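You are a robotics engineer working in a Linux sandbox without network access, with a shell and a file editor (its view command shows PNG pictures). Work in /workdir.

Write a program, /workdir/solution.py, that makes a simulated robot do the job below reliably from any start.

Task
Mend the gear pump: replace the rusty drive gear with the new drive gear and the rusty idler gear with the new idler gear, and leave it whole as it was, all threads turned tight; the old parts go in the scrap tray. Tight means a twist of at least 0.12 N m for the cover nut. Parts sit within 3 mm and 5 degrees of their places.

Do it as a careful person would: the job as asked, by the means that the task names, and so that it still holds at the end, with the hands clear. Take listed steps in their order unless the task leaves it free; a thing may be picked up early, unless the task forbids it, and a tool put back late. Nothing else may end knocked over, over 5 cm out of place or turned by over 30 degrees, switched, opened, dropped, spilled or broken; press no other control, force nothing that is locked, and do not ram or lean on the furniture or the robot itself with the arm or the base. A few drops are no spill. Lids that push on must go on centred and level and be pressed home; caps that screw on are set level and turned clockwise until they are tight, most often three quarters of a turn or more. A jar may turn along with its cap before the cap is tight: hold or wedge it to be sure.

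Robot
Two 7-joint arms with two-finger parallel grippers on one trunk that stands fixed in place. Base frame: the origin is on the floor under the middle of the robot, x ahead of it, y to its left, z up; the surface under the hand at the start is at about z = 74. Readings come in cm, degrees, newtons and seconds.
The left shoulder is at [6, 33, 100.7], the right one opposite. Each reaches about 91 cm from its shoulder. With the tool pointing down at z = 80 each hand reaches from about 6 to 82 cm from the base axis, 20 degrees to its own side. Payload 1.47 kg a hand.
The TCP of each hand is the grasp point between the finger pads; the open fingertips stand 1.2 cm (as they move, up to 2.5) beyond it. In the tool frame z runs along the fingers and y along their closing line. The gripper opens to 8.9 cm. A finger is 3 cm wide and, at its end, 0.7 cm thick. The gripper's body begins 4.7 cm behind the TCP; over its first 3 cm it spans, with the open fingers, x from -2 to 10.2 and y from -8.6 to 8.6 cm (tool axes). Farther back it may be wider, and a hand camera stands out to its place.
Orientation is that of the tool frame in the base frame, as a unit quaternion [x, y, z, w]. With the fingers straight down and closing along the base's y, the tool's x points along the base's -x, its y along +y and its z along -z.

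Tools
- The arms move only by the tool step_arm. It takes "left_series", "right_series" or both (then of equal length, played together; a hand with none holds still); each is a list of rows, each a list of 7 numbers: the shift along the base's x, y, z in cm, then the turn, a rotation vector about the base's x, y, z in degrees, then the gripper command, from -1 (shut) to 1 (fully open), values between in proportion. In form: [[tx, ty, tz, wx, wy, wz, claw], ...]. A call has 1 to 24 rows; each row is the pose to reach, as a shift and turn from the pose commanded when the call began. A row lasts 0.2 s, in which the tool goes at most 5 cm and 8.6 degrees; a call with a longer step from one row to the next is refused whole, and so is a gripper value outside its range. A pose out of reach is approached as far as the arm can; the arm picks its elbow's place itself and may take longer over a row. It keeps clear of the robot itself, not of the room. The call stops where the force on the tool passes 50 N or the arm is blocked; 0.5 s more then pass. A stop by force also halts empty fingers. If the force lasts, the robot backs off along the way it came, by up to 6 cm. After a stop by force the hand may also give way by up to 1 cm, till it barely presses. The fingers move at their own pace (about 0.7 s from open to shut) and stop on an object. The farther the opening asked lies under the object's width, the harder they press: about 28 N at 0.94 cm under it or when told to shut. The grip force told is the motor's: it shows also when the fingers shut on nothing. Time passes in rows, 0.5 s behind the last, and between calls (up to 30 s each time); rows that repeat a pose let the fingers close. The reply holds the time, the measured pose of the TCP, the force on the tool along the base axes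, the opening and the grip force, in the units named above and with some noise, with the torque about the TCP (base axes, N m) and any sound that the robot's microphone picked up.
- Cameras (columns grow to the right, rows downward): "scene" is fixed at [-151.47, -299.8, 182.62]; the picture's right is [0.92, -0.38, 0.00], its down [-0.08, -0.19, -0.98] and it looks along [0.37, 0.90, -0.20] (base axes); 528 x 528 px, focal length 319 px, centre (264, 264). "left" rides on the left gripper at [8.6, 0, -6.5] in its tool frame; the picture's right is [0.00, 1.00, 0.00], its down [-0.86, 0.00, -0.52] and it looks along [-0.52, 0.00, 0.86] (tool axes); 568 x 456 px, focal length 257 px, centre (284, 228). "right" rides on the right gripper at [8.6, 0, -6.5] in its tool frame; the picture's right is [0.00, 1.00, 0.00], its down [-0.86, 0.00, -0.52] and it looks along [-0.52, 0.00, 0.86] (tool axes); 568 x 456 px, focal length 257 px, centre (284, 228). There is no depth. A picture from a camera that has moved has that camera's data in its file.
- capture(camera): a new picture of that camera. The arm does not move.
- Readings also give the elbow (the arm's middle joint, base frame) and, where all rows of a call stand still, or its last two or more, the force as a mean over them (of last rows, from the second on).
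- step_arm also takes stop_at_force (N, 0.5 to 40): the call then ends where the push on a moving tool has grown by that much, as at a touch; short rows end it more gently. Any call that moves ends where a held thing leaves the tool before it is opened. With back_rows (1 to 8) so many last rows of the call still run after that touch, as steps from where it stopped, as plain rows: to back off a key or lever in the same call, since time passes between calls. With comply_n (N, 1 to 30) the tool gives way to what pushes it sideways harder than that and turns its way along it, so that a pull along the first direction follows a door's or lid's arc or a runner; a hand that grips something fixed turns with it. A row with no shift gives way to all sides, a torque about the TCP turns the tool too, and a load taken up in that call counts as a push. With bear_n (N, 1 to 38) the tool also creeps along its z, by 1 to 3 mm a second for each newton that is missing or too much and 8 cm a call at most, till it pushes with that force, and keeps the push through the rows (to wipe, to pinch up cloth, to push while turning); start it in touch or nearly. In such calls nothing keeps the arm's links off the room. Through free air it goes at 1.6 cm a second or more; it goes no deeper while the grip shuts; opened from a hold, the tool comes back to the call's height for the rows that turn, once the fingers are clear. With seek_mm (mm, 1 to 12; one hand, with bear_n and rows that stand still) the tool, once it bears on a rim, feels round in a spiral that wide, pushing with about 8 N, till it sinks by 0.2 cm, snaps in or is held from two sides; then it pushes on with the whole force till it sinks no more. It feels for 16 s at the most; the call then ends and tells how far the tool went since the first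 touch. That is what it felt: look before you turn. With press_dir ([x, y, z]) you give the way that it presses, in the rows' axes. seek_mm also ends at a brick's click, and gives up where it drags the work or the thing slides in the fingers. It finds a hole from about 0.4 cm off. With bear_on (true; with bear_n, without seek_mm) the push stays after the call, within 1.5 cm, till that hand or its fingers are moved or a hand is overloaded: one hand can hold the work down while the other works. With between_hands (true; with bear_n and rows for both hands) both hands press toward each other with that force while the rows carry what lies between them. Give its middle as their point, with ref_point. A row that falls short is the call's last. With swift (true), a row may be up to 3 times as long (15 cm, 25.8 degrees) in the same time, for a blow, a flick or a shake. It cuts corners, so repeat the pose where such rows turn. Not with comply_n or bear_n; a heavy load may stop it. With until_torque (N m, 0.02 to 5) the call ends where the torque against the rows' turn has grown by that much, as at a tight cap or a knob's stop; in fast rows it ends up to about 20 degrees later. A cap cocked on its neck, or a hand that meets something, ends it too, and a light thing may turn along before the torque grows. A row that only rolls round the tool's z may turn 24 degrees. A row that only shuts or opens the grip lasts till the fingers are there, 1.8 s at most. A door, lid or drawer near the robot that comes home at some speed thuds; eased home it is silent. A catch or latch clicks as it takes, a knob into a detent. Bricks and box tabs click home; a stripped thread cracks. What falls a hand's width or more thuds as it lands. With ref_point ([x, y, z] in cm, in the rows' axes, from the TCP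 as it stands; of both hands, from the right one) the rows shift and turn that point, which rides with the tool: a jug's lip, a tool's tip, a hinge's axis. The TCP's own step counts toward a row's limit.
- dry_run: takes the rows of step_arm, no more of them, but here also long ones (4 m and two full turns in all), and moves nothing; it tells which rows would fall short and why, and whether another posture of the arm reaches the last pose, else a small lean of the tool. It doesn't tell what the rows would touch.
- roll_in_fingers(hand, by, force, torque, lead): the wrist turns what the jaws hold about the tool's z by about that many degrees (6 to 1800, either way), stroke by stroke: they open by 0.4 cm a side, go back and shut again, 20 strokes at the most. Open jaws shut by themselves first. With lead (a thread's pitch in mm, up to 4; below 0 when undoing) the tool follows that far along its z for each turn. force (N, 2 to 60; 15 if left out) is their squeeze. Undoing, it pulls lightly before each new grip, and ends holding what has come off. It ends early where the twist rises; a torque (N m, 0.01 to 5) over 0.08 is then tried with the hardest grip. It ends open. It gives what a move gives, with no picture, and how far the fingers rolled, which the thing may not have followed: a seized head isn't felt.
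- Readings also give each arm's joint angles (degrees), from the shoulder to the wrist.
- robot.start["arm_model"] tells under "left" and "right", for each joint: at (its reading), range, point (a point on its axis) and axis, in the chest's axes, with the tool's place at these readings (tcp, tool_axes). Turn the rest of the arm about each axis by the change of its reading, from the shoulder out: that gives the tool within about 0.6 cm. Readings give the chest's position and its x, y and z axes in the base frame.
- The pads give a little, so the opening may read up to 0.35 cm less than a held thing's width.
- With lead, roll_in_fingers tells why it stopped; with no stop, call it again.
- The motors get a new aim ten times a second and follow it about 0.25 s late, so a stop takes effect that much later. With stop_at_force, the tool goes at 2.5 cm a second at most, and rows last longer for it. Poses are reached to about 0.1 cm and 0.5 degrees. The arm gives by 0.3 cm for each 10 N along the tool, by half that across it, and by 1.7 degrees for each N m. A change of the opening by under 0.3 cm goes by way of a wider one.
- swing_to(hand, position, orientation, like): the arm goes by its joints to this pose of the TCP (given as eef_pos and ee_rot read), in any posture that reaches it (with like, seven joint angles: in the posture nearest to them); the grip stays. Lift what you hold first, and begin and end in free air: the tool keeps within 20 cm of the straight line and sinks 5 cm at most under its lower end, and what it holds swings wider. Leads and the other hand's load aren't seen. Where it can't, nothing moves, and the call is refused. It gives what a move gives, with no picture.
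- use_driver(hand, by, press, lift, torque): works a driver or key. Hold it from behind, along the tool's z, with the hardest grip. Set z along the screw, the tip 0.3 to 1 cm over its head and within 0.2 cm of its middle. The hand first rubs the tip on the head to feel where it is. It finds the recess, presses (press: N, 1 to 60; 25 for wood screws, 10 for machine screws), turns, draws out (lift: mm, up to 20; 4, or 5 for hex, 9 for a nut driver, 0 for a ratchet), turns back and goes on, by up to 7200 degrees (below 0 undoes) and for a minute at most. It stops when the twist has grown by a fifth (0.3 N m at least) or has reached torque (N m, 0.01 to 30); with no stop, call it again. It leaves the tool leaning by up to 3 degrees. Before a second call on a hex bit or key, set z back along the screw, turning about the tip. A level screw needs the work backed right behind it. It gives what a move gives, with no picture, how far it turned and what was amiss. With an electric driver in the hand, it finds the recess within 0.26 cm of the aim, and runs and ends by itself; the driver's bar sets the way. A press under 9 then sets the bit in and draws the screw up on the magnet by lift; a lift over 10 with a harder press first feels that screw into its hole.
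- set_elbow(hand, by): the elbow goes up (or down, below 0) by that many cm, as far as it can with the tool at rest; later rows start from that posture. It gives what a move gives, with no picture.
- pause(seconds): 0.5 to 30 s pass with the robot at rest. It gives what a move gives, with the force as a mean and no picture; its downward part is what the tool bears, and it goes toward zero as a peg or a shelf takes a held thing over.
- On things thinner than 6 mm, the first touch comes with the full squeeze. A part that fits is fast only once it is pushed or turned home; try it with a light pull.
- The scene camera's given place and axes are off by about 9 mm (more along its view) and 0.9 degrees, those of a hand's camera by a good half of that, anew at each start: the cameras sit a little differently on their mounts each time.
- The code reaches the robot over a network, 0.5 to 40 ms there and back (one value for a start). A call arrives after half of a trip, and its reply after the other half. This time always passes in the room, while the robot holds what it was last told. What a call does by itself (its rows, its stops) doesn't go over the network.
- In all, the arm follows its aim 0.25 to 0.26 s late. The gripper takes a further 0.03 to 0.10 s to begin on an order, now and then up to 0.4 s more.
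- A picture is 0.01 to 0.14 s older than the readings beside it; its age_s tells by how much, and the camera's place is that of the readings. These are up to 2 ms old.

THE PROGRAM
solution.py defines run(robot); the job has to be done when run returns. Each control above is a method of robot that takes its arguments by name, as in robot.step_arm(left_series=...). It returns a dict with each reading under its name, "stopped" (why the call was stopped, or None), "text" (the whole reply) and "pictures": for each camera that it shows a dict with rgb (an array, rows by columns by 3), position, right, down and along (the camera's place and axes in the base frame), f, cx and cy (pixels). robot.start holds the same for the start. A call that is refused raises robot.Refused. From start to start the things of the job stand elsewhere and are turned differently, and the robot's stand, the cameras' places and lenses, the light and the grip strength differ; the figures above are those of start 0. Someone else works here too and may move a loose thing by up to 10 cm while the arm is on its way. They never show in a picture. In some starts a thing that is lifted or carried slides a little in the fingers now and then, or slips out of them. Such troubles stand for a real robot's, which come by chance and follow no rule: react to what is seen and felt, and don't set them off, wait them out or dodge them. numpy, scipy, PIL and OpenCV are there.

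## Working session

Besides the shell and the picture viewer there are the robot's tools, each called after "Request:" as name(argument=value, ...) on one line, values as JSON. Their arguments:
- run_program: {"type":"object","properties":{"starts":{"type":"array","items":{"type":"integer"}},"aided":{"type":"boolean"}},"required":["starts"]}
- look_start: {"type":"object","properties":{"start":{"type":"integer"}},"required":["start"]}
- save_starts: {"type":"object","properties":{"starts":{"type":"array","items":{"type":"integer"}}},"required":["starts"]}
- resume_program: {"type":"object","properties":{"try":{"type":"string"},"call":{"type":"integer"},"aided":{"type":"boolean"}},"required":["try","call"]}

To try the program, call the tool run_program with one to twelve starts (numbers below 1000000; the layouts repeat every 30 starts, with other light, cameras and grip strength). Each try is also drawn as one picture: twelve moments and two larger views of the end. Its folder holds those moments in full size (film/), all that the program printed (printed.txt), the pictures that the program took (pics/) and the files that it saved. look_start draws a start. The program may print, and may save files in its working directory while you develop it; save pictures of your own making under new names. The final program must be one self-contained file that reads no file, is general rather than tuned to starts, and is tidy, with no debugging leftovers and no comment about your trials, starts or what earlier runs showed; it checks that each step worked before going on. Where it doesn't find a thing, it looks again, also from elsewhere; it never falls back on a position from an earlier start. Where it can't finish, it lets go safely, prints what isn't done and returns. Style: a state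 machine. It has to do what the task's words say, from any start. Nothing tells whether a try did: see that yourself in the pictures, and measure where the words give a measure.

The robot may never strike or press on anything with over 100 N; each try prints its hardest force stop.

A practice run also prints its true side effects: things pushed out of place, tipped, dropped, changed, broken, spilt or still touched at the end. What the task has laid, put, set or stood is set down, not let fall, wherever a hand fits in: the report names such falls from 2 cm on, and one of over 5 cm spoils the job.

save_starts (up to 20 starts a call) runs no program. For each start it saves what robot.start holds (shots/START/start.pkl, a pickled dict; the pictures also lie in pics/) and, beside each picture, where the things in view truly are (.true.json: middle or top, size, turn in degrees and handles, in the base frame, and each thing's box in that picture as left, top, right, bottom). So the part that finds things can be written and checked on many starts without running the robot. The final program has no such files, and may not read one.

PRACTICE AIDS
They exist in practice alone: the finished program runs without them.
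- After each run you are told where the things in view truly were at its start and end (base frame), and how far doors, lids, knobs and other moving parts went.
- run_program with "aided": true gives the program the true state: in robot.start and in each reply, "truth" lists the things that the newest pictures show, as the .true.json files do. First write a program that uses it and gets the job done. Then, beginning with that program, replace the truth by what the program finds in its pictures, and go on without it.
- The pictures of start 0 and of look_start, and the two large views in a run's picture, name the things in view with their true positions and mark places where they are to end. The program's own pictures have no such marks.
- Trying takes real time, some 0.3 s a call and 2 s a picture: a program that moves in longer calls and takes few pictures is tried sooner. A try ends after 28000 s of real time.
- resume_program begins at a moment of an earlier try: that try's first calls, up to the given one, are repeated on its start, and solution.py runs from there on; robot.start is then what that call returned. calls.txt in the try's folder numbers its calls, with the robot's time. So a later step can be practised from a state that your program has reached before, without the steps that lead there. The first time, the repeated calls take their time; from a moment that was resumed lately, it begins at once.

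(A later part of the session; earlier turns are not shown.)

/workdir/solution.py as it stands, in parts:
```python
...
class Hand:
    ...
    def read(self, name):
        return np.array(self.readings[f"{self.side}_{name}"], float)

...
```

```bash
cd /workdir/dev; ls -la; cat build.sh; wc -l p*.py dbg.py fake.py; ./build.sh dev; python3 -c "import ast;ast.parse(open('/workdir/solution.py').read())"; wc -l ../solution.py
```

```text
total 360
drwxr-xr-x 4 agent agent  4096 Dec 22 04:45 .
drwxr-xr-x 8 agent agent  4096 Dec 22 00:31 ..
-rw-r--r-- 1 agent agent   222 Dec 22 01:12 a1.py
-rw-r--r-- 1 agent agent   292 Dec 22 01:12 a2.py
-rw-r--r-- 1 agent agent   479 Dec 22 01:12 a3.py
-rw-r--r-- 1 agent agent  2145 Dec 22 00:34 ba.py
-rwxr-xr-x 1 agent agent   460 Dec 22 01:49 build.sh
-rw-r--r-- 1 agent agent  2782 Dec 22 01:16 cal.pkl
-rw-r--r-- 1 agent agent  7878 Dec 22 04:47 dbg.py
-rw-r--r-- 1 agent agent   669 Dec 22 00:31 e1.py
-rw-r--r-- 1 agent agent  1137 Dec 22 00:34 e2.py
-rw-r--r-- 1 agent agent  2761 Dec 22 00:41 e3.py
-rw-r--r-- 1 agent agent  1768 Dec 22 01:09 e4.py
-rw-r--r-- 1 agent agent  2591 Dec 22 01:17 e5.py
-rw-r--r-- 1 agent agent   684 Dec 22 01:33 e6.py
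-rw-r--r-- 1 agent agent   285 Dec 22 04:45 ed.py
-rw-r--r-- 1 agent agent  5524 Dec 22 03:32 fake.py
-rw-r--r-- 1 agent agent  3776 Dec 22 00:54 geo.py
-rw-r--r-- 1 agent agent  2085 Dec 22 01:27 k1.pkl
-rw-r--r-- 1 agent agent  2310 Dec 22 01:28 k18.pkl
-rw-r--r-- 1 agent agent  2910 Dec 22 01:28 k23.pkl
-rw-r--r-- 1 agent agent  2760 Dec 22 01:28 k27.pkl
-rw-r--r-- 1 agent agent  2910 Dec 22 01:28 k28.pkl
-rw-r--r-- 1 agent agent  2235 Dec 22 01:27 k37.pkl
-rw-r--r-- 1 agent agent  3060 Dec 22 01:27 k70.pkl
-rw-r--r-- 1 agent agent  2235 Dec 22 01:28 k8.pkl
-rw-r--r-- 1 agent agent 41776 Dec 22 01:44 layouts.pkl
-rwxr-xr-x 1 agent agent   265 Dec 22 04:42 lg.sh
-rw-r--r-- 1 agent agent  2851 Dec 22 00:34 lib0.py
-rw-r--r-- 1 agent agent   726 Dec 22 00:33 mont.py
-rw-r--r-- 1 agent agent  1202 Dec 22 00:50 ortho.py
-rw-r--r-- 1 agent agent  2038 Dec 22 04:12 p0_head.py
-rw-r--r-- 1 agent agent 11144 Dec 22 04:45 p1_models.py
-rw-r--r-- 1 agent agent 10926 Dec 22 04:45 p2_vision.py
-rw-r--r-- 1 agent agent 12499 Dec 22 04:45 p3_find.py
-rw-r--r-- 1 agent agent 12136 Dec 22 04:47 p4_hand.py
-rw-r--r-- 1 agent agent 10160 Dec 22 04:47 p5_scene.py
-rw-r--r-- 1 agent agent 30135 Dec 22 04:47 p6_job.py
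-rw-r--r-- 1 agent agent   880 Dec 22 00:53 t1.py
-rw-r--r-- 1 agent agent   637 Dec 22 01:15 t2.py
-rw-r--r-- 1 agent agent   841 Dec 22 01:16 t3.py
-rw-r--r-- 1 agent agent   678 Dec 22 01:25 t4.py
-rw-r--r-- 1 agent agent   248 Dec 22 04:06 t40.py
-rw-r--r-- 1 agent agent  1185 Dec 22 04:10 t41.py
-rw-r--r-- 1 agent agent   693 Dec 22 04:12 t42.py
-rw-r--r-- 1 agent agent   293 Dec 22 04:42 t43.py
-rw-r--r-- 1 agent agent  1504 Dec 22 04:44 t44.py
-rw-r--r-- 1 agent agent   866 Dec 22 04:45 t45.py
-rw-r--r-- 1 agent agent   887 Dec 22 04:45 t46.py
-rw-r--r-- 1 agent agent  1052 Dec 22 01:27 t5.py
-rw-r--r-- 1 agent agent  1029 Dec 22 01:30 t6.py
-rw-r--r-- 1 agent agent   333 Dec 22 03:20 t7.py
-rw-r--r-- 1 agent agent   625 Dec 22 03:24 t8.py
-rw-r--r-- 1 agent agent   853 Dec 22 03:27 t9.py
-rw-r--r-- 1 agent agent  1070 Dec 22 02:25 tr.py
-rw-r--r-- 1 agent agent  2992 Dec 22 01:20 tv.py
drwxr-xr-x 2 agent agent  4096 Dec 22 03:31 v1
drwxr-xr-x 2 agent agent  4096 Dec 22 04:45 v2
-rw-r--r-- 1 agent agent  1304 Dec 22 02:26 x1.py
-rw-r--r-- 1 agent agent  1865 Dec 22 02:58 x2.py
#!/bin/bash
# usage: build.sh [final|dev] [state.b64] [extra.py]
cd /workdir/dev
cat p0_head.py p1_models.py p2_vision.py p3_find.py p4_hand.py p5_scene.py p6_job.py > ../solution.py
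if [ "$1" != final ]; then cat dbg.py >> ../solution.py
  [ -n "$2" ] && [ "$2" != - ] && echo "BLOB='$(cat $2)'" >> ../solution.py
  [ -n "$3" ] && cat $3 >> ../solution.py
fi
cd /tmp && python3 -c "exec(compile(open('/workdir/solution.py').read(),'s','exec'))" && echo built
    84 p0_head.py
   220 p1_models.py
   223 p2_vision.py
   225 p3_find.py
   263 p4_hand.py
   178 p5_scene.py
   606 p6_job.py
   106 dbg.py
    81 fake.py
  1986 total
built
1905 ../solution.py
```

```bash
cd /workdir/dev; cat p0_head.py p1_models.py
```

```text
"""Mend the gear pump: swap both rusty gears for the new ones and close it up again.

Lengths are in cm, angles in degrees, forces in newtons. A pose is a 4 x 4 matrix.
"""
from collections import namedtuple
from copy import copy
from functools import cached_property, lru_cache

import cv2
import numpy as np
from scipy import ndimage
from scipy.optimize import least_squares
from scipy.spatial.transform import Rotation

# ------------------------------------------------------------------ geometry

X, Y, Z = np.eye(3)


def unit(v):
    v = np.asarray(v, float)
    return v / np.maximum(np.linalg.norm(v, axis=-1, keepdims=True), 1e-9)


def rot(vector):
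    return Rotation.from_rotvec(vector, degrees=True).as_matrix()


def rotvec(matrix):
    return Rotation.from_matrix(matrix[:3, :3]).as_rotvec(degrees=True)


def pose(place=(0, 0, 0), turn=np.eye(3)):
    out = np.eye(4)
    out[:3, :3], out[:3, 3] = turn, place
    return out


def inv(p):
    return pose(-p[:3, :3].T @ p[:3, 3], p[:3, :3].T)


def apply(p, points):
    return np.asarray(points, float) @ p[:3, :3].T + p[:3, 3]


def shifted(p, by):
    return pose(p[:3, 3] + by, p[:3, :3])


def nudged(p, step):
    """Shift and turn a pose about its own origin, along the axes of its parent frame."""
    return pose(p[:3, 3] + step[:3], rot(step[3:6]) @ p[:3, :3])


def spun(p, angle):
    """Turn a pose about its own z axis."""
    return p @ pose(turn=rot(Z * angle))


def heading(v):
    return float(np.degrees(np.arctan2(v[1], v[0])))


def compass(angle):
    return np.array([np.cos(np.radians(angle)), np.sin(np.radians(angle)), 0.0])


def angle_between(a, b):
    return float(np.degrees(np.arccos(np.clip(unit(a) @ unit(b), -1, 1))))


def wrap(angle, period=360.0):
    return (angle + period / 2) % period - period / 2


def flat_distance(a, b):
    return float(np.hypot(a[0] - b[0], a[1] - b[1]))


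def swing(a, b):
    """The smallest rotation that takes direction a to direction b."""
    return rot(unit(np.cross(a, b)) * angle_between(a, b))


# -------------------------------------------------------------- part models

def circle(radius, x=0.0, y=0.0, corners=36):
    a = np.linspace(0, 2 * np.pi, corners, endpoint=False)
    return np.c_[x + radius * np.cos(a), y + radius * np.sin(a)]


def rectangle(x0, x1, y0, y1):
    return np.array([[x0, y0], [x1, y0], [x1, y1], [x0, y1]], float)


def hull(*outlines):
    return cv2.convexHull(np.vstack(outlines).astype(np.float32))[:, 0].astype(float)


def outward(outline):
    side = np.roll(outline, -1, 0) - outline
    return unit(np.c_[side[:, 1], -side[:, 0]])


def resample(outline, spacing):
    """Evenly spaced points along a closed outline, with its direction at each."""
    loop = np.vstack([outline, outline[:1]])
    run = np.r_[0, np.cumsum(np.linalg.norm(np.diff(loop, axis=0), axis=1))]
    count = max(8, round(run[-1] / spacing))
    at = (np.arange(count) + 0.5) * run[-1] / count

    def along(s):
        return np.c_[np.interp(s % run[-1], run, loop[:, 0]), np.interp(s % run[-1], run, loop[:, 1])]

    chord = along(at + 0.07) - along(at - 0.07)
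    straight = np.linalg.norm(chord, axis=1) > 0.125
    return along(at)[straight], unit(chord)[straight]


class Prism:
    """An outline with holes, drawn out along z. Height zero makes it a painted mark."""
    CELL = 0.02

    def __init__(self, outline, z0, z1, holes=(), spacing=0.25, creased=False, rims=(0, 1)):
        self.outline, self.z0, self.z1, self.creased, self.spacing = outline, z0, z1, creased, spacing
        self.normals = outward(outline)
        self.envelope = cv2.approxPolyDP(hull(outline).astype(np.float32), 0.04, True)[:, 0].astype(float)
        self.facets = outward(self.envelope)
        rims = [(resample(o, spacing), z) for o in (outline, *holes) for z in {(z0, z1)[k] for k in rims}]
        self.points = np.vstack([np.c_[p, np.full(len(p), z)] for (p, _), z in rims])
        self.tangents = np.vstack([np.c_[t, np.zeros(len(t))] for (_, t), _ in rims])
        self.corner = outline.min(0) - 0.1
        size = np.ceil((outline.max(0) + 0.1 - self.corner) / self.CELL).astype(int)
        filled = np.zeros(size[::-1], np.uint8)
        for shape, value in [(outline, 1)] + [(h, 0) for h in holes]:
            cv2.fillPoly(filled, [np.round((shape - self.corner) / self.CELL).astype(np.int32)], value)
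        self.solid = cv2.erode(filled, np.ones((5, 5), np.uint8)) > 0

    @property
    def corners(self):
        return np.array([(x, y, z) for x, y in self.envelope for z in (self.z0, self.z1)])

    def distance(self, points):
        """About how far points lie outside the prism's envelope."""
        aside = (points[:, :2] @ self.facets.T - (self.facets * self.envelope).sum(1)).max(1)
        above = np.maximum(self.z0 - points[:, 2], points[:, 2] - self.z1)
        return np.hypot(aside.clip(0), above.clip(0)) + np.maximum(aside, above).clip(None, 0)

    def edges(self, eye):
        facing = np.einsum("ij,ij->i", self.normals, eye[:2] - self.outline) > 0
        upright = self.outline if self.creased else self.outline[facing != np.roll(facing, 1)]
        levels = np.arange(self.z0 + 0.15, self.z1 - 0.1, max(self.spacing, 0.25))
        sides = np.c_[np.repeat(upright, len(levels), 0), np.tile(levels, len(upright))]
        return np.vstack([self.points, sides]), np.vstack([self.tangents, np.tile(Z, (len(sides), 1))])

    def hides(self, points, eye):
        hidden = np.zeros(len(points), bool)
        if self.z1 - self.z0 < 0.08:
            return hidden
        ray = eye - points
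        ray[np.abs(ray) < 1e-6] = 1e-6
        low = np.r_[self.corner, self.z0 + 0.03]
        high = np.r_[self.outline.max(0), self.z1 - 0.03]
        a, b = (low - points) / ray, (high - points) / ray
        enter = np.minimum(a, b).max(1).clip(0, None)
        leave = np.maximum(a, b).min(1).clip(None, 1)
        k = np.flatnonzero(enter < leave)
        steps = enter[k, None] + (leave - enter)[k, None] * np.linspace(0.0, 1.0, 24)
        cells = ((points[k, None, :2] + steps[..., None] * ray[k, None, :2] - self.corner) / self.CELL + 0.5)
        cells = cells.astype(int).clip(0, np.array(self.solid.shape[::-1]) - 1)
        hidden[k] = self.solid[cells[..., 1], cells[..., 0]].any(1)
        return hidden


class Model:
    """A rigid part made of prisms. Screens hide edges but show none of their own.

    With elbow_room, edges of different prisms that look closer than so many pixels are left out.
    The hands keep clear of its solids, by an extra margin where its pose is only roughly known.
    """

    def __init__(self, prisms, screens=(), elbow_room=0.0, solids=(), margin=0.0):
        self.prisms, self.screens, self.elbow_room, self.margin = list(prisms), list(screens), elbow_room, margin
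        self.solids = list(solids) or [p for p in self.prisms + self.screens if p.z1 > p.z0]
        self.corners = np.vstack([p.corners for p in self.solids])

    def gap(self, points, limit):
        """How near the points come to the part, if that is less than the limit."""
        reach = limit + self.margin
        near = points[((points > self.corners.min(0) - reach) & (points < self.corners.max(0) + reach)).all(1)]
        return min([reach] + [p.distance(near).min() for p in self.solids if len(near)]) - self.margin

    def hides(self, points, eye):
        return np.any([p.hides(points, eye) for p in self.prisms + self.screens], axis=0)

    def edges(self, eye, focal):
        parts = [p.edges(eye) for p in self.prisms]
        points, tangents = map(np.vstack, zip(*parts))
        seen = ~self.hides(points, eye)
        if self.elbow_room:
            owner = np.concatenate([np.full(len(p), k) for k, (p, _) in enumerate(parts)])[seen]
            rays, runs = unit(points[seen] - eye), tangents[seen]
            gaps = focal * (rays[:, None] - rays[None])
            aside = np.abs(np.einsum("ijk,ik->ij", gaps, unit(np.cross(rays, runs))))
            near = (aside < self.elbow_room) & (np.linalg.norm(gaps, axis=2) < 2 * self.elbow_room)
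            seen[seen] = ~(near & (owner[:, None] != owner[None])).any(1)
        return points[seen], tangents[seen]


STUD_Y, BORE_Y = 5.8, 1.8
DECK_Z, STUD_Z = 6.5, 10.3
PLATE_H, COVER_H, NUT_H = 0.8, 1.6, 1.5
LID_Z = DECK_Z + PLATE_H + COVER_H
NUT_FLATS, PITCH = 1.7, 0.15
SHAFT_R, TEETH_R, TEETH_H, JOURNAL = 0.7, 2.05, 2.0, 2.9
FLANGE_W = 5.6
TRAY_H, TRAY_FLOOR = 3.45, 0.4


def flange(grown=0.0):
    """The outline that the pump's body, wear plate and cover share."""
    return hull(*(circle(r + grown, 0, s * y, 72)
                  for r, y in ((FLANGE_W / 2, BORE_Y), (1.3, STUD_Y)) for s in (1, -1)))


FLANGE = flange()
HEXAGON = circle(NUT_FLATS / np.sqrt(3), corners=6)
STUD_HOLES = [circle(0.63, 0, s * STUD_Y) for s in (1, -1)]
TOOTH = [(1.42, 0.19), (1.62, 0.21), (1.80, 0.19), (1.94, 0.14), (TEETH_R, 0.08)]
TEETH = np.array([(rot(Z * 30 * k) @ [np.sqrt(r * r - w * w), w, 0])[:2] for k in range(12)
                  for r, w in [(r, -w) for r, w in TOOTH] + TOOTH[::-1]])


def gear_model(foot, top, ends=True):
    """The origin is the middle of the teeth; z runs to the end that is up in the pump."""
    shafts = [Prism(circle(SHAFT_R), z0, z1, spacing=0.2, rims=rims)
              for z0, z1, rims in ((0.1 - foot, -TEETH_H / 2, [1]), (TEETH_H / 2, top - 0.1, [0]))]
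    tips = [Prism(circle(SHAFT_R - 0.05), z, z, spacing=0.2) for z in (0.05 - foot, top - 0.05) if ends]
    return Model([Prism(TEETH, -TEETH_H / 2, TEETH_H / 2, spacing=0.2), *shafts, *tips])


def pump_model():
    """The closed pump. The origin is on the bench, and y runs from the idler to the drive gear."""
    marks = [circle(0.48, x, y) for x in (-4.1, 4.1) for y in (-7.59, 7.59)]
    marks += [circle(0.76, -4.01, 2.07), rectangle(-4.73, -3.48, 3.13, 6.6)]
    return Model([Prism(rectangle(-4.92, 4.92, -8.46, 8.46), 0, 0, spacing=0.5),
                  Prism(rectangle(-5, 5, -8.49, 8.49), 0.92, 0.92, spacing=0.7),
                  *(Prism(m, 1.02, 1.02, spacing=0.3) for m in marks),
                  Prism(FLANGE, 1.0, 1.0, spacing=0.5),
                  Prism(flange(-0.04), LID_Z - 0.09, LID_Z - 0.09, spacing=0.4),
                  Prism(circle(1.02, 0, BORE_Y), LID_Z + 0.5, LID_Z + 0.5)],
                 [Prism(rectangle(-4.92, 4.92, -8.46, 8.46), 0, 0.92), Prism(flange(-0.03), 1.0, LID_Z - 0.1),
                  Prism(rectangle(-4.2, 4.2, -1.1, 1.1), 4.3, 6.45),
                  Prism(circle(0.8, 0, BORE_Y), LID_Z, LID_Z + 2.3),
                  *(Prism(circle(1.1, 0, s * STUD_Y), LID_Z, LID_Z + NUT_H) for s in (1, -1))], elbow_room=3.0)


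def body_model():
    """The pump without its loose parts."""
    pockets = [circle(2.2, 0, s * BORE_Y) for s in (1, -1)]
    return Model([Prism(FLANGE, DECK_Z - TEETH_H, DECK_Z, pockets)],
                 [Prism(FLANGE, 1.0, DECK_Z - TEETH_H), Prism(rectangle(-5, 5, -8.5, 8.5), 0, 1.0),
                  Prism(rectangle(-4.2, 4.2, -1.1, 1.1), 4.3, 6.45),
                  *(Prism(circle(0.5, 0, s * STUD_Y), DECK_Z, STUD_Z) for s in (1, -1))])


def leaflet_model():
    """The leaflet's board, with x running up from the middle of its lower edge."""
    panels = [rectangle(x0, x1, y, y + 10.1) for x0, x1 in ((0.85, 14.0), (14.0, 27.3))
              for y in (-20.2, -10.1, 0.0, 10.1)]
    marks = panels[::2] + [rectangle(4.0, 9.3, -19.8, -10.7), rectangle(0.1, 29.7, -21, 21)]
    return Model([Prism(m, 0, 0, spacing=0.8) for m in marks],
                 solids=[Prism(marks[-1], -5, 0), Prism(rectangle(2.5, 20, -21, 21), -17.5, -5)], margin=0.8)


def tray_model():
    rim = hull(*(circle(1.0, x, y) for x in (-5.45, 5.45) for y in (-7.9, 7.9)))
    walls = [rectangle(x, x + 0.4, -9, 9) for x in (-6.5, 6.1)] + [rectangle(-6.5, 6.5, y, y + 0.4) for y in (-9, 8.6)]
    return Model([Prism(rim, TRAY_H, TRAY_H, spacing=0.5), Prism(rim, 0, 0, spacing=1.0)],
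                 [Prism(w, 0, TRAY_H - 0.05) for w in walls] + [Prism(rim, 0, TRAY_FLOOR)], margin=0.1)


GEAR_TOP = {"drive": 5.6, "idler": 2.9}
GEAR_FOOT = TEETH_H / 2 + JOURNAL
MODELS = {
    "pump": pump_model(),
    "body": body_model(),
    "drive": gear_model(GEAR_FOOT, GEAR_TOP["drive"]),
    "idler": gear_model(GEAR_FOOT, GEAR_TOP["idler"]),
    "gear": gear_model(GEAR_TOP["idler"], GEAR_TOP["idler"], ends=False),
    "tray": tray_model(),
    "rack": Model([Prism(rectangle(-2.8, 2.8, -11.35, 11.35), 0, 3.5,
                         [circle(0.8, 0, y) for y in (-8.25, -2.75, 2.75, 8.25)], spacing=0.6, creased=True)],
                  [Prism(rectangle(-1.2, 1.2, -13.7, 13.7), 0, 0.5)], margin=0.1),
    "leaflet": leaflet_model(),
    "nut": Model([Prism(0.976 * HEXAGON, 0.035, NUT_H - 0.035, [circle(0.53)], spacing=0.15, creased=True)],
                 solids=[Prism(HEXAGON, 0, NUT_H)]),
    "plate": Model([Prism(FLANGE, 0, PLATE_H, STUD_HOLES + [circle(0.83, 0, s * BORE_Y) for s in (1, -1)])]),
    "cover": Model([Prism(FLANGE, 0, COVER_H, STUD_HOLES),
                    Prism(circle(1.05, 0, BORE_Y), COVER_H + 0.5, COVER_H + 0.5, spacing=0.15),
                    Prism(circle(1.03, 0, -BORE_Y), COVER_H + 0.1, COVER_H + 0.1)]),
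}
```

```bash
cd /workdir/dev; cat p2_vision.py p3_find.py
```

```text
# ------------------------------------------------------------------- vision

CAMERA = pose((8.64, -0.03, -6.52), np.array([[0, 1, 0], [-0.856, 0, -0.517], [-0.517, 0, 0.856]]).T)
CAMERA[:3, :3] = rot(rotvec(CAMERA))


def fingertip(opening):
    """How far the fingertips stand beyond the tool's grasp point."""
    return float(np.interp(opening, [0, 2, 4, 5, 6, 7, 8, 8.9], [2.47, 2.5, 2.41, 2.29, 2.11, 1.88, 1.58, 1.24]))


def sample(image, uv):
    uv = np.asarray(uv, np.float32)
    flat = uv.reshape(-1, 2)
    padded = np.zeros((-(-max(len(flat), 1) // 256) * 256, 2), np.float32)
    padded[:len(flat)] = flat
    out = cv2.remap(image, padded.reshape(-1, 256, 2), None, cv2.INTER_LINEAR, borderMode=cv2.BORDER_REPLICATE)
    return out.reshape(-1, *image.shape[2:])[:len(flat)].reshape(*uv.shape[:-1], *image.shape[2:])


class Mount:
    """How a hand camera truly sits, relative to the place that the robot reports for it."""

    def __init__(self):
        self.error = np.eye(4)
        self.known = False


class View:
    """One picture of a hand camera."""
    BINS = 8

    def __init__(self, picture, mount, opening):
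        self.rgb = np.ascontiguousarray(picture["rgb"])
        self.smooth = cv2.GaussianBlur(self.rgb.astype(np.float32), (0, 0), 0.7)
        self.focal = picture["f"]
        self.centre = np.array([picture["cx"], picture["cy"]]) - 0.5
        axes = np.array([picture["right"], picture["down"], picture["along"]]).T
        self.reported = pose(picture["position"], rot(rotvec(axes)))
        self.tool = self.reported @ inv(CAMERA)
        self.mount, self.opening = mount, opening
        self.open_sky = self._beside_fingers()
        red, green, blue = np.moveaxis(np.log(cv2.GaussianBlur(self.smooth, (0, 0), 0.8) + 8), 2, 0)
        self.warmth, self.purple = red - blue, red + blue - 2 * green
        self.smooth *= 160 / max(np.percentile(self.smooth[..., 1][self.open_sky > 0], 70), 60)

    @property
    def camera(self):
        return self.reported @ self.mount.error

    def pixels(self, points):
        """Where points given in the camera's frame lie in the picture."""
        return self.focal * points[..., :2] / np.maximum(points[..., 2:], 0.5) + self.centre

    def project(self, points):
        return self.pixels(apply(inv(self.camera), points))

    def cast(self, uv, level):
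        """Where the rays through pixels meet a level plane."""
        uv = np.asarray(uv, float)
        rays = np.concatenate([(uv - self.centre) / self.focal, np.ones((*uv.shape[:-1], 1))], -1)
        rays = rays @ self.camera[:3, :3].T
        eye = self.camera[:3, 3]
        return eye + rays * (level - eye[2]) / np.minimum(rays[..., 2:], -0.05)

    def usable(self, uv):
        return sample(self.open_sky, uv) > 0

    def _beside_fingers(self):
        mask = np.full(self.rgb.shape[:2], 255, np.uint8)
        to_camera = inv(CAMERA @ self.mount.error)
        for block in finger_blocks(self.opening):
            corners = self.pixels(apply(to_camera, block))
            cv2.fillConvexPoly(mask, np.round(hull(corners)).astype(np.int32), 0)
        mask[[0, -1]], mask[:, [0, -1]], mask[-14:] = 0, 0, 0
        margin = 7 if self.mount.known else 21
        return (cv2.erode(mask, np.ones((margin, margin), np.uint8)) > 0).astype(np.uint8)

    @cached_property
    def wood(self):
        """The pixels that have the colour of the bench top."""
        likely = (self.open_sky > 0) & (self.warmth > 0.35) & (np.abs(self.purple) < 0.3)
        if not likely.any():
            return likely
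        warmth, purple = np.median(self.warmth[likely]), np.median(self.purple[likely])
        like = (self.warmth > 0.7 * warmth) & (np.abs(self.purple - purple * self.warmth / warmth) < 0.16)
        return like & (self.open_sky > 0)

    @cached_property
    def plain(self):
        """The pixels of bench-top colour that lie on no edge."""
        shade = cv2.GaussianBlur(np.log(self.smooth + 20), (0, 0), 0.9)
        slope = np.dstack([cv2.Sobel(shade, cv2.CV_32F, *d, scale=0.125) for d in ((1, 0), (0, 1))])
        return self.wood & (np.linalg.norm(slope, axis=2) < 0.07)

    def covered(self, things, margin):
        """The pixels that lie on or near these things."""
        mask = np.zeros(self.rgb.shape[:2], np.uint8)
        for model, where in things:
            for solid in model.solids:
                uv = self.project(apply(where, solid.corners))
                cv2.fillConvexPoly(mask, np.round(hull(uv)).astype(np.int32), 1)
        return cv2.dilate(mask, np.ones((2 * margin + 1, 2 * margin + 1), np.uint8)) > 0

    def apart_from(self, things):
        """The same picture with these things blanked out."""
        rest = copy(self)
        rest.open_sky = self.open_sky * ~self.covered(things, 3)
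        return rest

    @lru_cache(maxsize=12)
    def responses(self, blur):
        """For each edge direction, how much a pixel looks like it lies on such an edge (0 on average)."""
        gx, gy = (cv2.Sobel(self.smooth, cv2.CV_32F, *d, scale=0.125) for d in ((1, 0), (0, 1)))
        xx, yy, xy = (gx * gx).sum(2), (gy * gy).sum(2), (gx * gy).sum(2)
        twice = np.arctan2(2 * xy, xx - yy)
        strength = (xx + yy) / (xx + yy + 7.0 ** 2) * self.open_sky
        agree = (np.cos(twice - 2 * np.pi * k / self.BINS) for k in range(self.BINS))
        return np.stack([cv2.GaussianBlur((strength * a).astype(np.float32), (0, 0), blur) for a in agree])

    def outline(self, model, placed, others=()):
        """The model's visible edge points, with their pixels and the edge's normal there."""
        to_camera = inv(self.camera) @ placed
        points, tangents = model.edges(inv(to_camera)[:3, 3], self.focal)
        seen = apply(to_camera, points)[:, 2] > 2
        for other, where in others:
            local = inv(where) @ placed
            seen &= ~other.hides(apply(local, points), apply(inv(where), self.camera[:3, 3]))
        uv = self.pixels(apply(to_camera, points))
        run = unit(self.pixels(apply(to_camera, points + 0.01 * tangents)) - uv)
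        return points[seen], uv[seen], np.c_[-run[seen, 1], run[seen, 0]]

    def nearest_edges(self, uv, normals, reach):
        """Along each normal, the offset of the best edge within reach, and its quality from 0 to 1."""
        s = np.arange(-reach - 1.0, reach + 1.01, 0.5)
        across = np.c_[-normals[:, 1], normals[:, 0]]
        line = uv[:, None] + s[None, :, None] * normals[:, None]
        left, middle, right = (sample(self.smooth, line + k * across[:, None]) for k in (-1, 0, 1))
        profile = (left + middle + right) / 3
        slope = np.linalg.norm(profile[:, 2:] - profile[:, :-2], axis=2)
        skew = np.linalg.norm(right - left, axis=2)[:, 2:-2] / 2
        before, here, after = slope[:, :-2], slope[:, 1:-1], slope[:, 2:]
        quality = here ** 2 / (here ** 2 + 6.0 ** 2 + 4 * skew ** 2) * ((here >= before) & (here > after))
        worth = quality * here ** 0.25 * np.exp(-0.5 * (s[2:-2] / (0.7 * reach)) ** 2)
        k, best = np.arange(len(uv)), worth.argmax(1)
        bend = np.minimum(before[k, best] - 2 * here[k, best] + after[k, best], -1e-6)
        offset = s[2:-2][best] + (0.25 * (before[k, best] - after[k, best]) / bend).clip(-0.25, 0.25)
        return offset, quality[k, best] * self.usable(uv) * self.usable(uv + offset[:, None] * normals)


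def finger_blocks(opening):
    """Convex blocks that enclose each finger and its links, in the tool's frame."""
    gap, tip = opening / 2, fingertip(opening)
    sections = [[(gap, gap + 0.6, 1.1, tip), (gap, gap + 0.65, 1.5, tip - 0.7), (gap, gap + 0.7, 1.5, tip - 5.6)],
                [(gap + 0.5, gap + 1.15, 1.2, tip - 1.7), (gap + 0.5, gap + 1.3, 1.2, tip - 5.6)],
                [(gap + 0.7, gap + 1.8, 1.4, tip - 4.5), (gap + 0.5, gap + 2.2, 1.4, tip - 5.6),
                 (1.2 + 0.33 * gap, 0.45 * gap + 5.6, 1.4, -6.5)]]
    return [np.array([(sx * x, side * y, z) for y0, y1, x, z in section for y in (y0, y1) for sx in (1, -1)])
            for section in sections for side in (1, -1)]


def adjust(model, views, place, slack, reaches, others=(), first=0.0):
    """Find the numbers q for which the model at place(q, view) lies on the pictures' edges.

    slack tells how far each number may be from 0. Returns q and the share of edges that agree.
    """
    slack = np.asarray(slack, float)
    q = np.zeros(len(slack)) + first
    steps = np.diag(np.minimum(slack, 1.0) * 1e-3)
    for reach in reaches:
        matches = []
        for view in views:
            points, uv, normals = view.outline(model, place(q, view), others)
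            offset, quality = view.nearest_edges(uv, normals, reach)
            k = quality > 0.15
            matches.append((view, points[k], uv[k] + offset[k, None] * normals[k], normals[k], quality[k]))

        def misses(at):
            return np.concatenate([((v.pixels(apply(inv(v.camera) @ place(at, v), p)) - goal) * n).sum(1)
                                   for v, p, goal, n, _ in matches])

        quality = np.concatenate([m[4] for m in matches])
        miss = misses(q)
        slopes = np.stack([(misses(q + d) - miss) / d.sum() for d in steps], 1)
        change = np.zeros(len(q))
        for _ in range(4):
            weight = quality / (1 + ((miss + slopes @ change) / (0.3 * reach)) ** 2) ** 2
            normal = slopes.T @ (slopes * weight[:, None]) + np.diag(slack ** -2.0)
            change = -np.linalg.solve(normal, slopes.T @ (weight * miss) + q / slack ** 2)
        q = q + change
    return q, agreement(model, views, lambda view: place(q, view), others)


def agreement(model, views, place, others=()):
    """The share of the model's visible edges that the pictures confirm."""
    good, count = 0.0, 0.0
    for view in views:
        _, uv, normals = view.outline(model, place(view), others)
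        offset, quality = view.nearest_edges(uv, normals, 2.0)
        good += (quality * np.exp(-0.5 * (offset / 0.9) ** 2)).sum()
        count += view.usable(uv).sum() + 0.1 * len(uv)
    return good / max(count, 20.0)


FREE = (1.0, 1.0, 1.0, 10.0, 10.0, 10.0)
LEVEL = (1.0, 1.0, 0.02, 0.05, 0.05, 10.0)
SEATED = (0.03, 0.03, 0.5, 0.3, 0.3, 10.0)


def fit(model, views, start, slack=FREE, reaches=(4, 3, 2, 2, 1.5), others=(), held=False):
    """Refine a part's pose: in the base frame, or in the tool's frame if it is held."""
    def place(q, view):
        return view.tool @ nudged(start, q) if held else nudged(start, q)

    q, score = adjust(model, views, place, slack, reaches, others)
    return nudged(start, q), score


def best_fit(model, views, starts, slack, others=(), held=False):
    """The best of the fits from several starts, with a slight preference for the first."""
    found = [fit(model, views, start, slack, (3, 2, 2, 1.5), others, held) for start in starts]
    return max(found, key=lambda f: f[1] + 0.02 * (f is found[0]))

# ----------------------------------------------------------- finding things

def search(model, views, starts, radius, step, blur, others=(), plane=(X, Y)):
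    """Slide the model over a grid round each start pose; the best pose for each, best first."""
    span = np.arange(-round(radius / step), round(radius / step) + 1) * step
    grid = np.array([(x, y) for x in span for y in span if np.hypot(x, y) <= radius + 1e-6]) @ np.array(plane)
    found = []
    for start in starts:
        total = np.zeros(len(grid))
        for view in views:
            points, _, normals = view.outline(model, start, others)
            thin = slice(None, None, 1 + len(points) // 160)
            to_camera = inv(view.camera)
            local = apply(to_camera @ start, points[thin]).astype(np.float32)
            uv = view.pixels(local + (grid @ to_camera[:3, :3].T).astype(np.float32)[:, None])
            maps = view.responses(blur)
            u, v = (np.rint(uv[..., k]).clip(0, maps.shape[2 - k] - 1).astype(int) for k in (0, 1))
            bins = np.rint(np.arctan2(normals[thin, 1], normals[thin, 0]) / np.pi * view.BINS).astype(int)
            total += maps[bins % view.BINS, v, u].sum(1) * thin.step / np.sqrt(len(points) + 20)
        found.append((total.max(), shifted(start, grid[total.argmax()])))
    return [p for _, p in sorted(found, key=lambda f: -f[0])]


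def home_in(model, views, starts, radius, slack=LEVEL):
    """Search a large thing coarsely, then finely; returns its pose and the agreement."""
    found = []
    for rough in search(model, views, starts, radius, 0.8, 3.5)[:3]:
        near = [nudged(rough, np.r_[0, 0, 0, Z * a]) for a in (-6, -3, 0, 3, 6)]
        found.append(fit(model, views, search(model, views, near, 1.5, 0.3, 2.0)[0], slack, (6, 4, 3, 2, 2)))
    return max(found, key=lambda f: f[1])


def find_pump(view, level):
    """Poses for the pump, from green patches that have bench round them, each with a score."""
    green = cv2.morphologyEx(((view.purple < -0.2) & ~view.wood & (view.open_sky > 0)).astype(np.uint8),
                             cv2.MORPH_OPEN, np.ones((2, 2)))
    _, _, stats, middles = cv2.connectedComponentsWithStats(green)
    ring = np.c_[circle(11.0), np.zeros(36)]
    found, tried = [], []
    for k in 1 + np.argsort(-stats[1:, cv2.CC_STAT_AREA])[:30]:
        spot = view.cast(middles[k], level + 3.5) - Z * 3.5
        among_wood = sample(view.wood.astype(np.uint8), view.project(spot + ring)).mean()
        if among_wood > 0.35 and len(tried) < 4 and all(flat_distance(spot, s) > 4 for s in tried):
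            tried.append(spot)
            starts = [pose(spot + Z * z, rot(Z * yaw)) for yaw in range(0, 360, 15) for z in (-0.6, 0.6)]
            where, score = home_in(MODELS["pump"], [view], starts, 6.5, (1, 1, 0.5, 0.5, 0.5, 10))
            found.append((pose(np.r_[where[:2, 3], level], rot(Z * heading(where[:3, 0]))), score))
    return found


def find_fixture(name, views, centre, radius):
    """Find the tray, the rack or the leaflet; returns its pose and the agreement."""
    yaws, tilt = (range(-42, 43, 6), -63) if name == "leaflet" else (range(-90, 90, 9), 0)
    return home_in(MODELS[name], views, [pose(centre, rot(Z * yaw) @ rot(Y * tilt)) for yaw in yaws], radius)


BENCH_X, BENCH_Y = np.arange(20, 95, 0.5), np.arange(-55, 55, 0.5)


def bench_grid(level):
    return np.stack([*np.meshgrid(BENCH_X, BENCH_Y, indexing="ij"), np.full((len(BENCH_X), len(BENCH_Y)), level)], -1)


def bench_cells(points):
    cells = np.rint((points[..., :2] - (BENCH_X[0], BENCH_Y[0])) / 0.5).astype(int)
    return cells.clip(0, (len(BENCH_X) - 1, len(BENCH_Y) - 1))


def bare_bench(views, level):
    """For each cell of the bench grid, how far the pictures show bare wood all round it."""
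    grid = bench_grid(level)
    bare = np.any([sample(ndimage.binary_erosion(v.wood, iterations=2).astype(np.uint8), v.project(grid))
                   for v in views], axis=0)
    return 0.5 * ndimage.distance_transform_edt(np.pad(bare, 1))[1:-1, 1:-1]


def inland(bare):
    """For each cell of the bench grid, how far it is from the bench's edge; 0 off the bench."""
    regions, _ = ndimage.label(bare > 1.0)
    cells = np.argwhere(regions == 1 + np.bincount(regions.ravel(), minlength=2)[1:].argmax())
    top = cv2.fillConvexPoly(np.zeros(bare.shape, np.uint8), hull(cells[:, ::-1]).astype(np.int32), 1)
    return 0.5 * ndimage.distance_transform_edt(top)


def strangers(views, known, level, bench):
    """Spots on the bench where a small thing shows that isn't one of the known ones, plainest first."""
    grid, masks = bench_grid(level), []
    for view in views:
        pixels = np.dstack(np.indices(view.open_sky.shape)[::-1])
        cells = bench_cells(view.cast(pixels, level))
        sees = (view.open_sky > 0) & ~view.covered(known, 3) & (bench[cells[..., 0], cells[..., 1]] > 0)
        odd = cv2.morphologyEx((sees & ~view.plain).astype(np.uint8), cv2.MORPH_OPEN, np.ones((2, 2)))
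        _, labels, stats, middles = cv2.connectedComponentsWithStats(odd)
        scale = np.linalg.norm(view.cast(middles, level + 3) - view.camera[:3, 3], axis=1) / view.focal
        small = (stats[:, 2:4].max(1) * scale < 18) & (scale < 0.25)
        sees &= (odd == 0) | small[labels]
        masks.append(np.dstack([sees & (odd > 0), sees]).astype(np.float32))
    strength = np.zeros(grid.shape[:2])
    for height in (1.0, 2.2, 3.6, 4.8):
        total = sum(sample(m, v.project(grid + Z * height)) for v, m in zip(views, masks))
        odd, seen = np.moveaxis(cv2.GaussianBlur(total, (0, 0), 1.8), 2, 0)
        strength = np.maximum(strength, odd / (seen + 1.5) * (bench > 0))
    peaks = np.argwhere((strength == ndimage.maximum_filter(strength, 13)) & (strength > 0.15))
    spots = []
    for i, j in sorted(peaks, key=lambda p: -strength[tuple(p)]):
        if all(flat_distance(grid[i, j], s) > 3 for s in spots):
            spots.append(grid[i, j])
    return spots


def resting(model, turn, spot):
    """The pose of a part so turned that rests on the level of the spot."""
    return pose(spot - Z * (model.corners @ turn[2]).min(), turn)


def evidence(model, views, placed, others):
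    """How much more the pictures confirm of a part's edges than chance would."""
    total = 0.0
    for view in views:
        _, uv, normals = view.outline(model, placed, others)
        offset, quality = view.nearest_edges(uv, normals, 2.5)
        total += (quality * np.exp(-0.5 * (offset / 1.3) ** 2) - 0.3 * view.usable(uv)).sum()
    return total


def settle(model, views, rough, spins, others):
    """Refine a roughly known pose in any attitude; returns the pose and the agreement."""
    near = [nudged(spun(rough, spin), np.r_[0, 0, 0, Z * a]) for a in (-5, 0, 5) for spin in spins]
    return fit(model, views, search(model, views, near, 0.6, 0.15, 1.3, others)[0], others=others)


def find_gear(views, spot, radius, others):
    """Search a gear near a spot, standing, leaning or lying; returns its kind, its pose and the agreement."""
    core = MODELS["gear"]
    standing = [pose(spot + Z * GEAR_FOOT, rot(Z * phase)) for phase in range(0, 30, 6)]
    lying = [pose(spot + Z * height, rot(Z * yaw) @ rot(Y * tilt) @ rot(Z * 15))
             for tilt, height, end in ((58, 2.2, 360), (73, 2.2, 360), (90, 2.0, 180)) for yaw in range(0, end, 15)]
    found = [fit(core, views, p, LEVEL, others=others) for p in search(core, views, standing, radius, 0.2, 1.3)[:2]]
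    found += [settle(core, views, p, (-10, 0, 10), others) for p in search(core, views, lying, radius, 0.3, 1.6)[:8]]
    best = max(found, key=lambda f: f[1])[0]
    stands = best[2, 2] > 0.99
    ways = []
    for kind in GEAR_TOP:
        for start in [best] if stands else [best, best @ pose(turn=rot(Y * 180))]:
            place, score = fit(MODELS[kind], views, start, LEVEL if stands else FREE, (2, 2, 1.5), others)
            sunk = max(0.0, spot[2] - 0.3 - apply(place, MODELS[kind].corners)[:, 2].min())
            ways.append((evidence(MODELS[kind], views, place, others) - 100 * sunk, kind, place, score))
    return max(ways, key=lambda way: way[0])[1:]


def looks_rusty(views, gear):
    """Whether the gear at this pose is redder than the bench, as rust is and bright steel isn't."""
    body = apply(gear, [(x, y, z) for x, y in circle(0.5, corners=8) for z in (-2, -0.7, 0, 0.7, 2)])
    redness = [sample(view.purple, uv)[view.usable(uv)] - np.median(view.purple[view.wood])
               for view in views for uv in [view.project(body)]]
    return np.median(np.concatenate(redness)) > 0.18


def find_nut(views, spot, radius, others):
    """Search a nut near a spot, upright or on its side; returns its pose and the agreement."""
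    model = MODELS["nut"]
    upright = [pose(spot, rot(Z * yaw)) for yaw in range(0, 60, 10)]
    on_side = [resting(model, rot(Z * yaw) @ rot(X * 90), spot) for yaw in range(0, 180, 10)]
    starts = [p for ways in (upright, on_side) for p in search(model, views, ways, radius, 0.15, 1.3, others)[:3]]
    return max((fit(model, views, p, LEVEL, others=others) for p in starts), key=lambda f: f[1])


def spot_flat(model, views, spot, radius, others):
    """The level pose near a spot in which the plate or the cover best explains the edges of no other thing."""
    rest = [view.apart_from(others) for view in views]
    rough = search(model, rest, [pose(spot, rot(Z * yaw)) for yaw in range(0, 180, 8)], radius, 0.6, 3.0)
    return max((home_in(model, rest, [p], 0.8) for p in rough[:5]), key=lambda f: f[1])[0]


def find_flat(model, views, spot, radius, others):
    """Search the plate or the cover near a spot, lying flat or propped up; returns its pose and the agreement."""
    level = spot_flat(model, views, spot, radius, others)
    flat = fit(model, views, level, LEVEL, others=others)
    tilted = [resting(model, level[:3, :3] @ rot(compass(toward) * 8), level[:3, 3]) for toward in range(0, 360, 90)]
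    found = [fit(model, views, p, FREE, (6, 5, 4, 3, 2, 2, 1.5), others) for p in tilted]
    if max(score for _, score in found + [flat]) < 0.45:
        found.append(find_cocked(model, views, [level], others))
    propped = [f for f in found if apply(f[0], model.corners)[:, 2].max() > level[2, 3] + model.corners[:, 2].max() + 0.5]
    return max([flat] + propped, key=lambda f: f[1] + 0.04 * (f is flat))


def seal_is_at_drive_end(views, cover):
    """Whether a cover at this pose has its dark shaft seal, and not its plain boss, over the drive gear."""
    rings = [apply(cover, np.c_[circle(0.8, 0, y, 12), np.full(12, COVER_H + 0.4)]) for y in (BORE_Y, -BORE_Y)]
    drive, idler = (np.median([sample(view.smooth, view.project(ring)) for view in views]) for ring in rings)
    return drive < idler


def find_cocked(model, views, places, others):
    """Search a part that lies tilted over one of these poses; returns its pose and the agreement."""
    tilts = [np.zeros(3)] + [compass(toward) * tilt for tilt in (10, 22) for toward in range(0, 360, 45)]
    starts = [nudged(place, np.r_[Z * height, tilt]) for place in places for tilt in tilts for height in range(6)]
    rough = search(model, views, starts, 4.0, 0.35, 2.0, others)[:8]
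    return max((settle(model, views, p, (-5, 0, 5), others) for p in rough), key=lambda f: f[1])


def calibrate(views, pump):
    """Work out a camera's mount from pictures of the closed pump; returns the pump's pose and the agreement."""
    model, mount = MODELS["pump"], views[0].mount
    slack = np.array([0.5, 0.5, 0.8, 1, 1, 1, 1, 1, 0.3, 0.01, 0.01, 5])
    corners = np.array([(x, y, z) for x in (-3, 3) for y in (-7, 7) for z in (0, 8)], float)
    mount.error = np.eye(4)

    def place(q, view):
        return view.camera @ inv(view.camera @ nudged(np.eye(4), q[:6])) @ nudged(pump, q[6:])

    seen = []
    for view in views:
        starts = search(model, [view], [shifted(pump, Z * z) for z in (-1.2, -0.6, 0, 0.6, 1.2)], 2.0, 0.2, 2.0)
        looks, _ = max((fit(model, [view], p, reaches=(6, 4, 3, 2, 2)) for p in starts[:3]), key=lambda f: f[1])
        seen.append(view.project(apply(looks, corners)))

    def misses(q):
        return np.r_[np.ravel([v.project(apply(place(q, v), corners)) - uv for v, uv in zip(views, seen)]), q / slack]

    first = least_squares(misses, np.zeros(12), loss="cauchy").x
    q, score = adjust(model, views, place, slack, (4, 3, 2, 2, 1.5, 1.5), first=first)
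    mount.error = nudged(np.eye(4), q[:6])
    return nudged(pump, q[6:]), score
```

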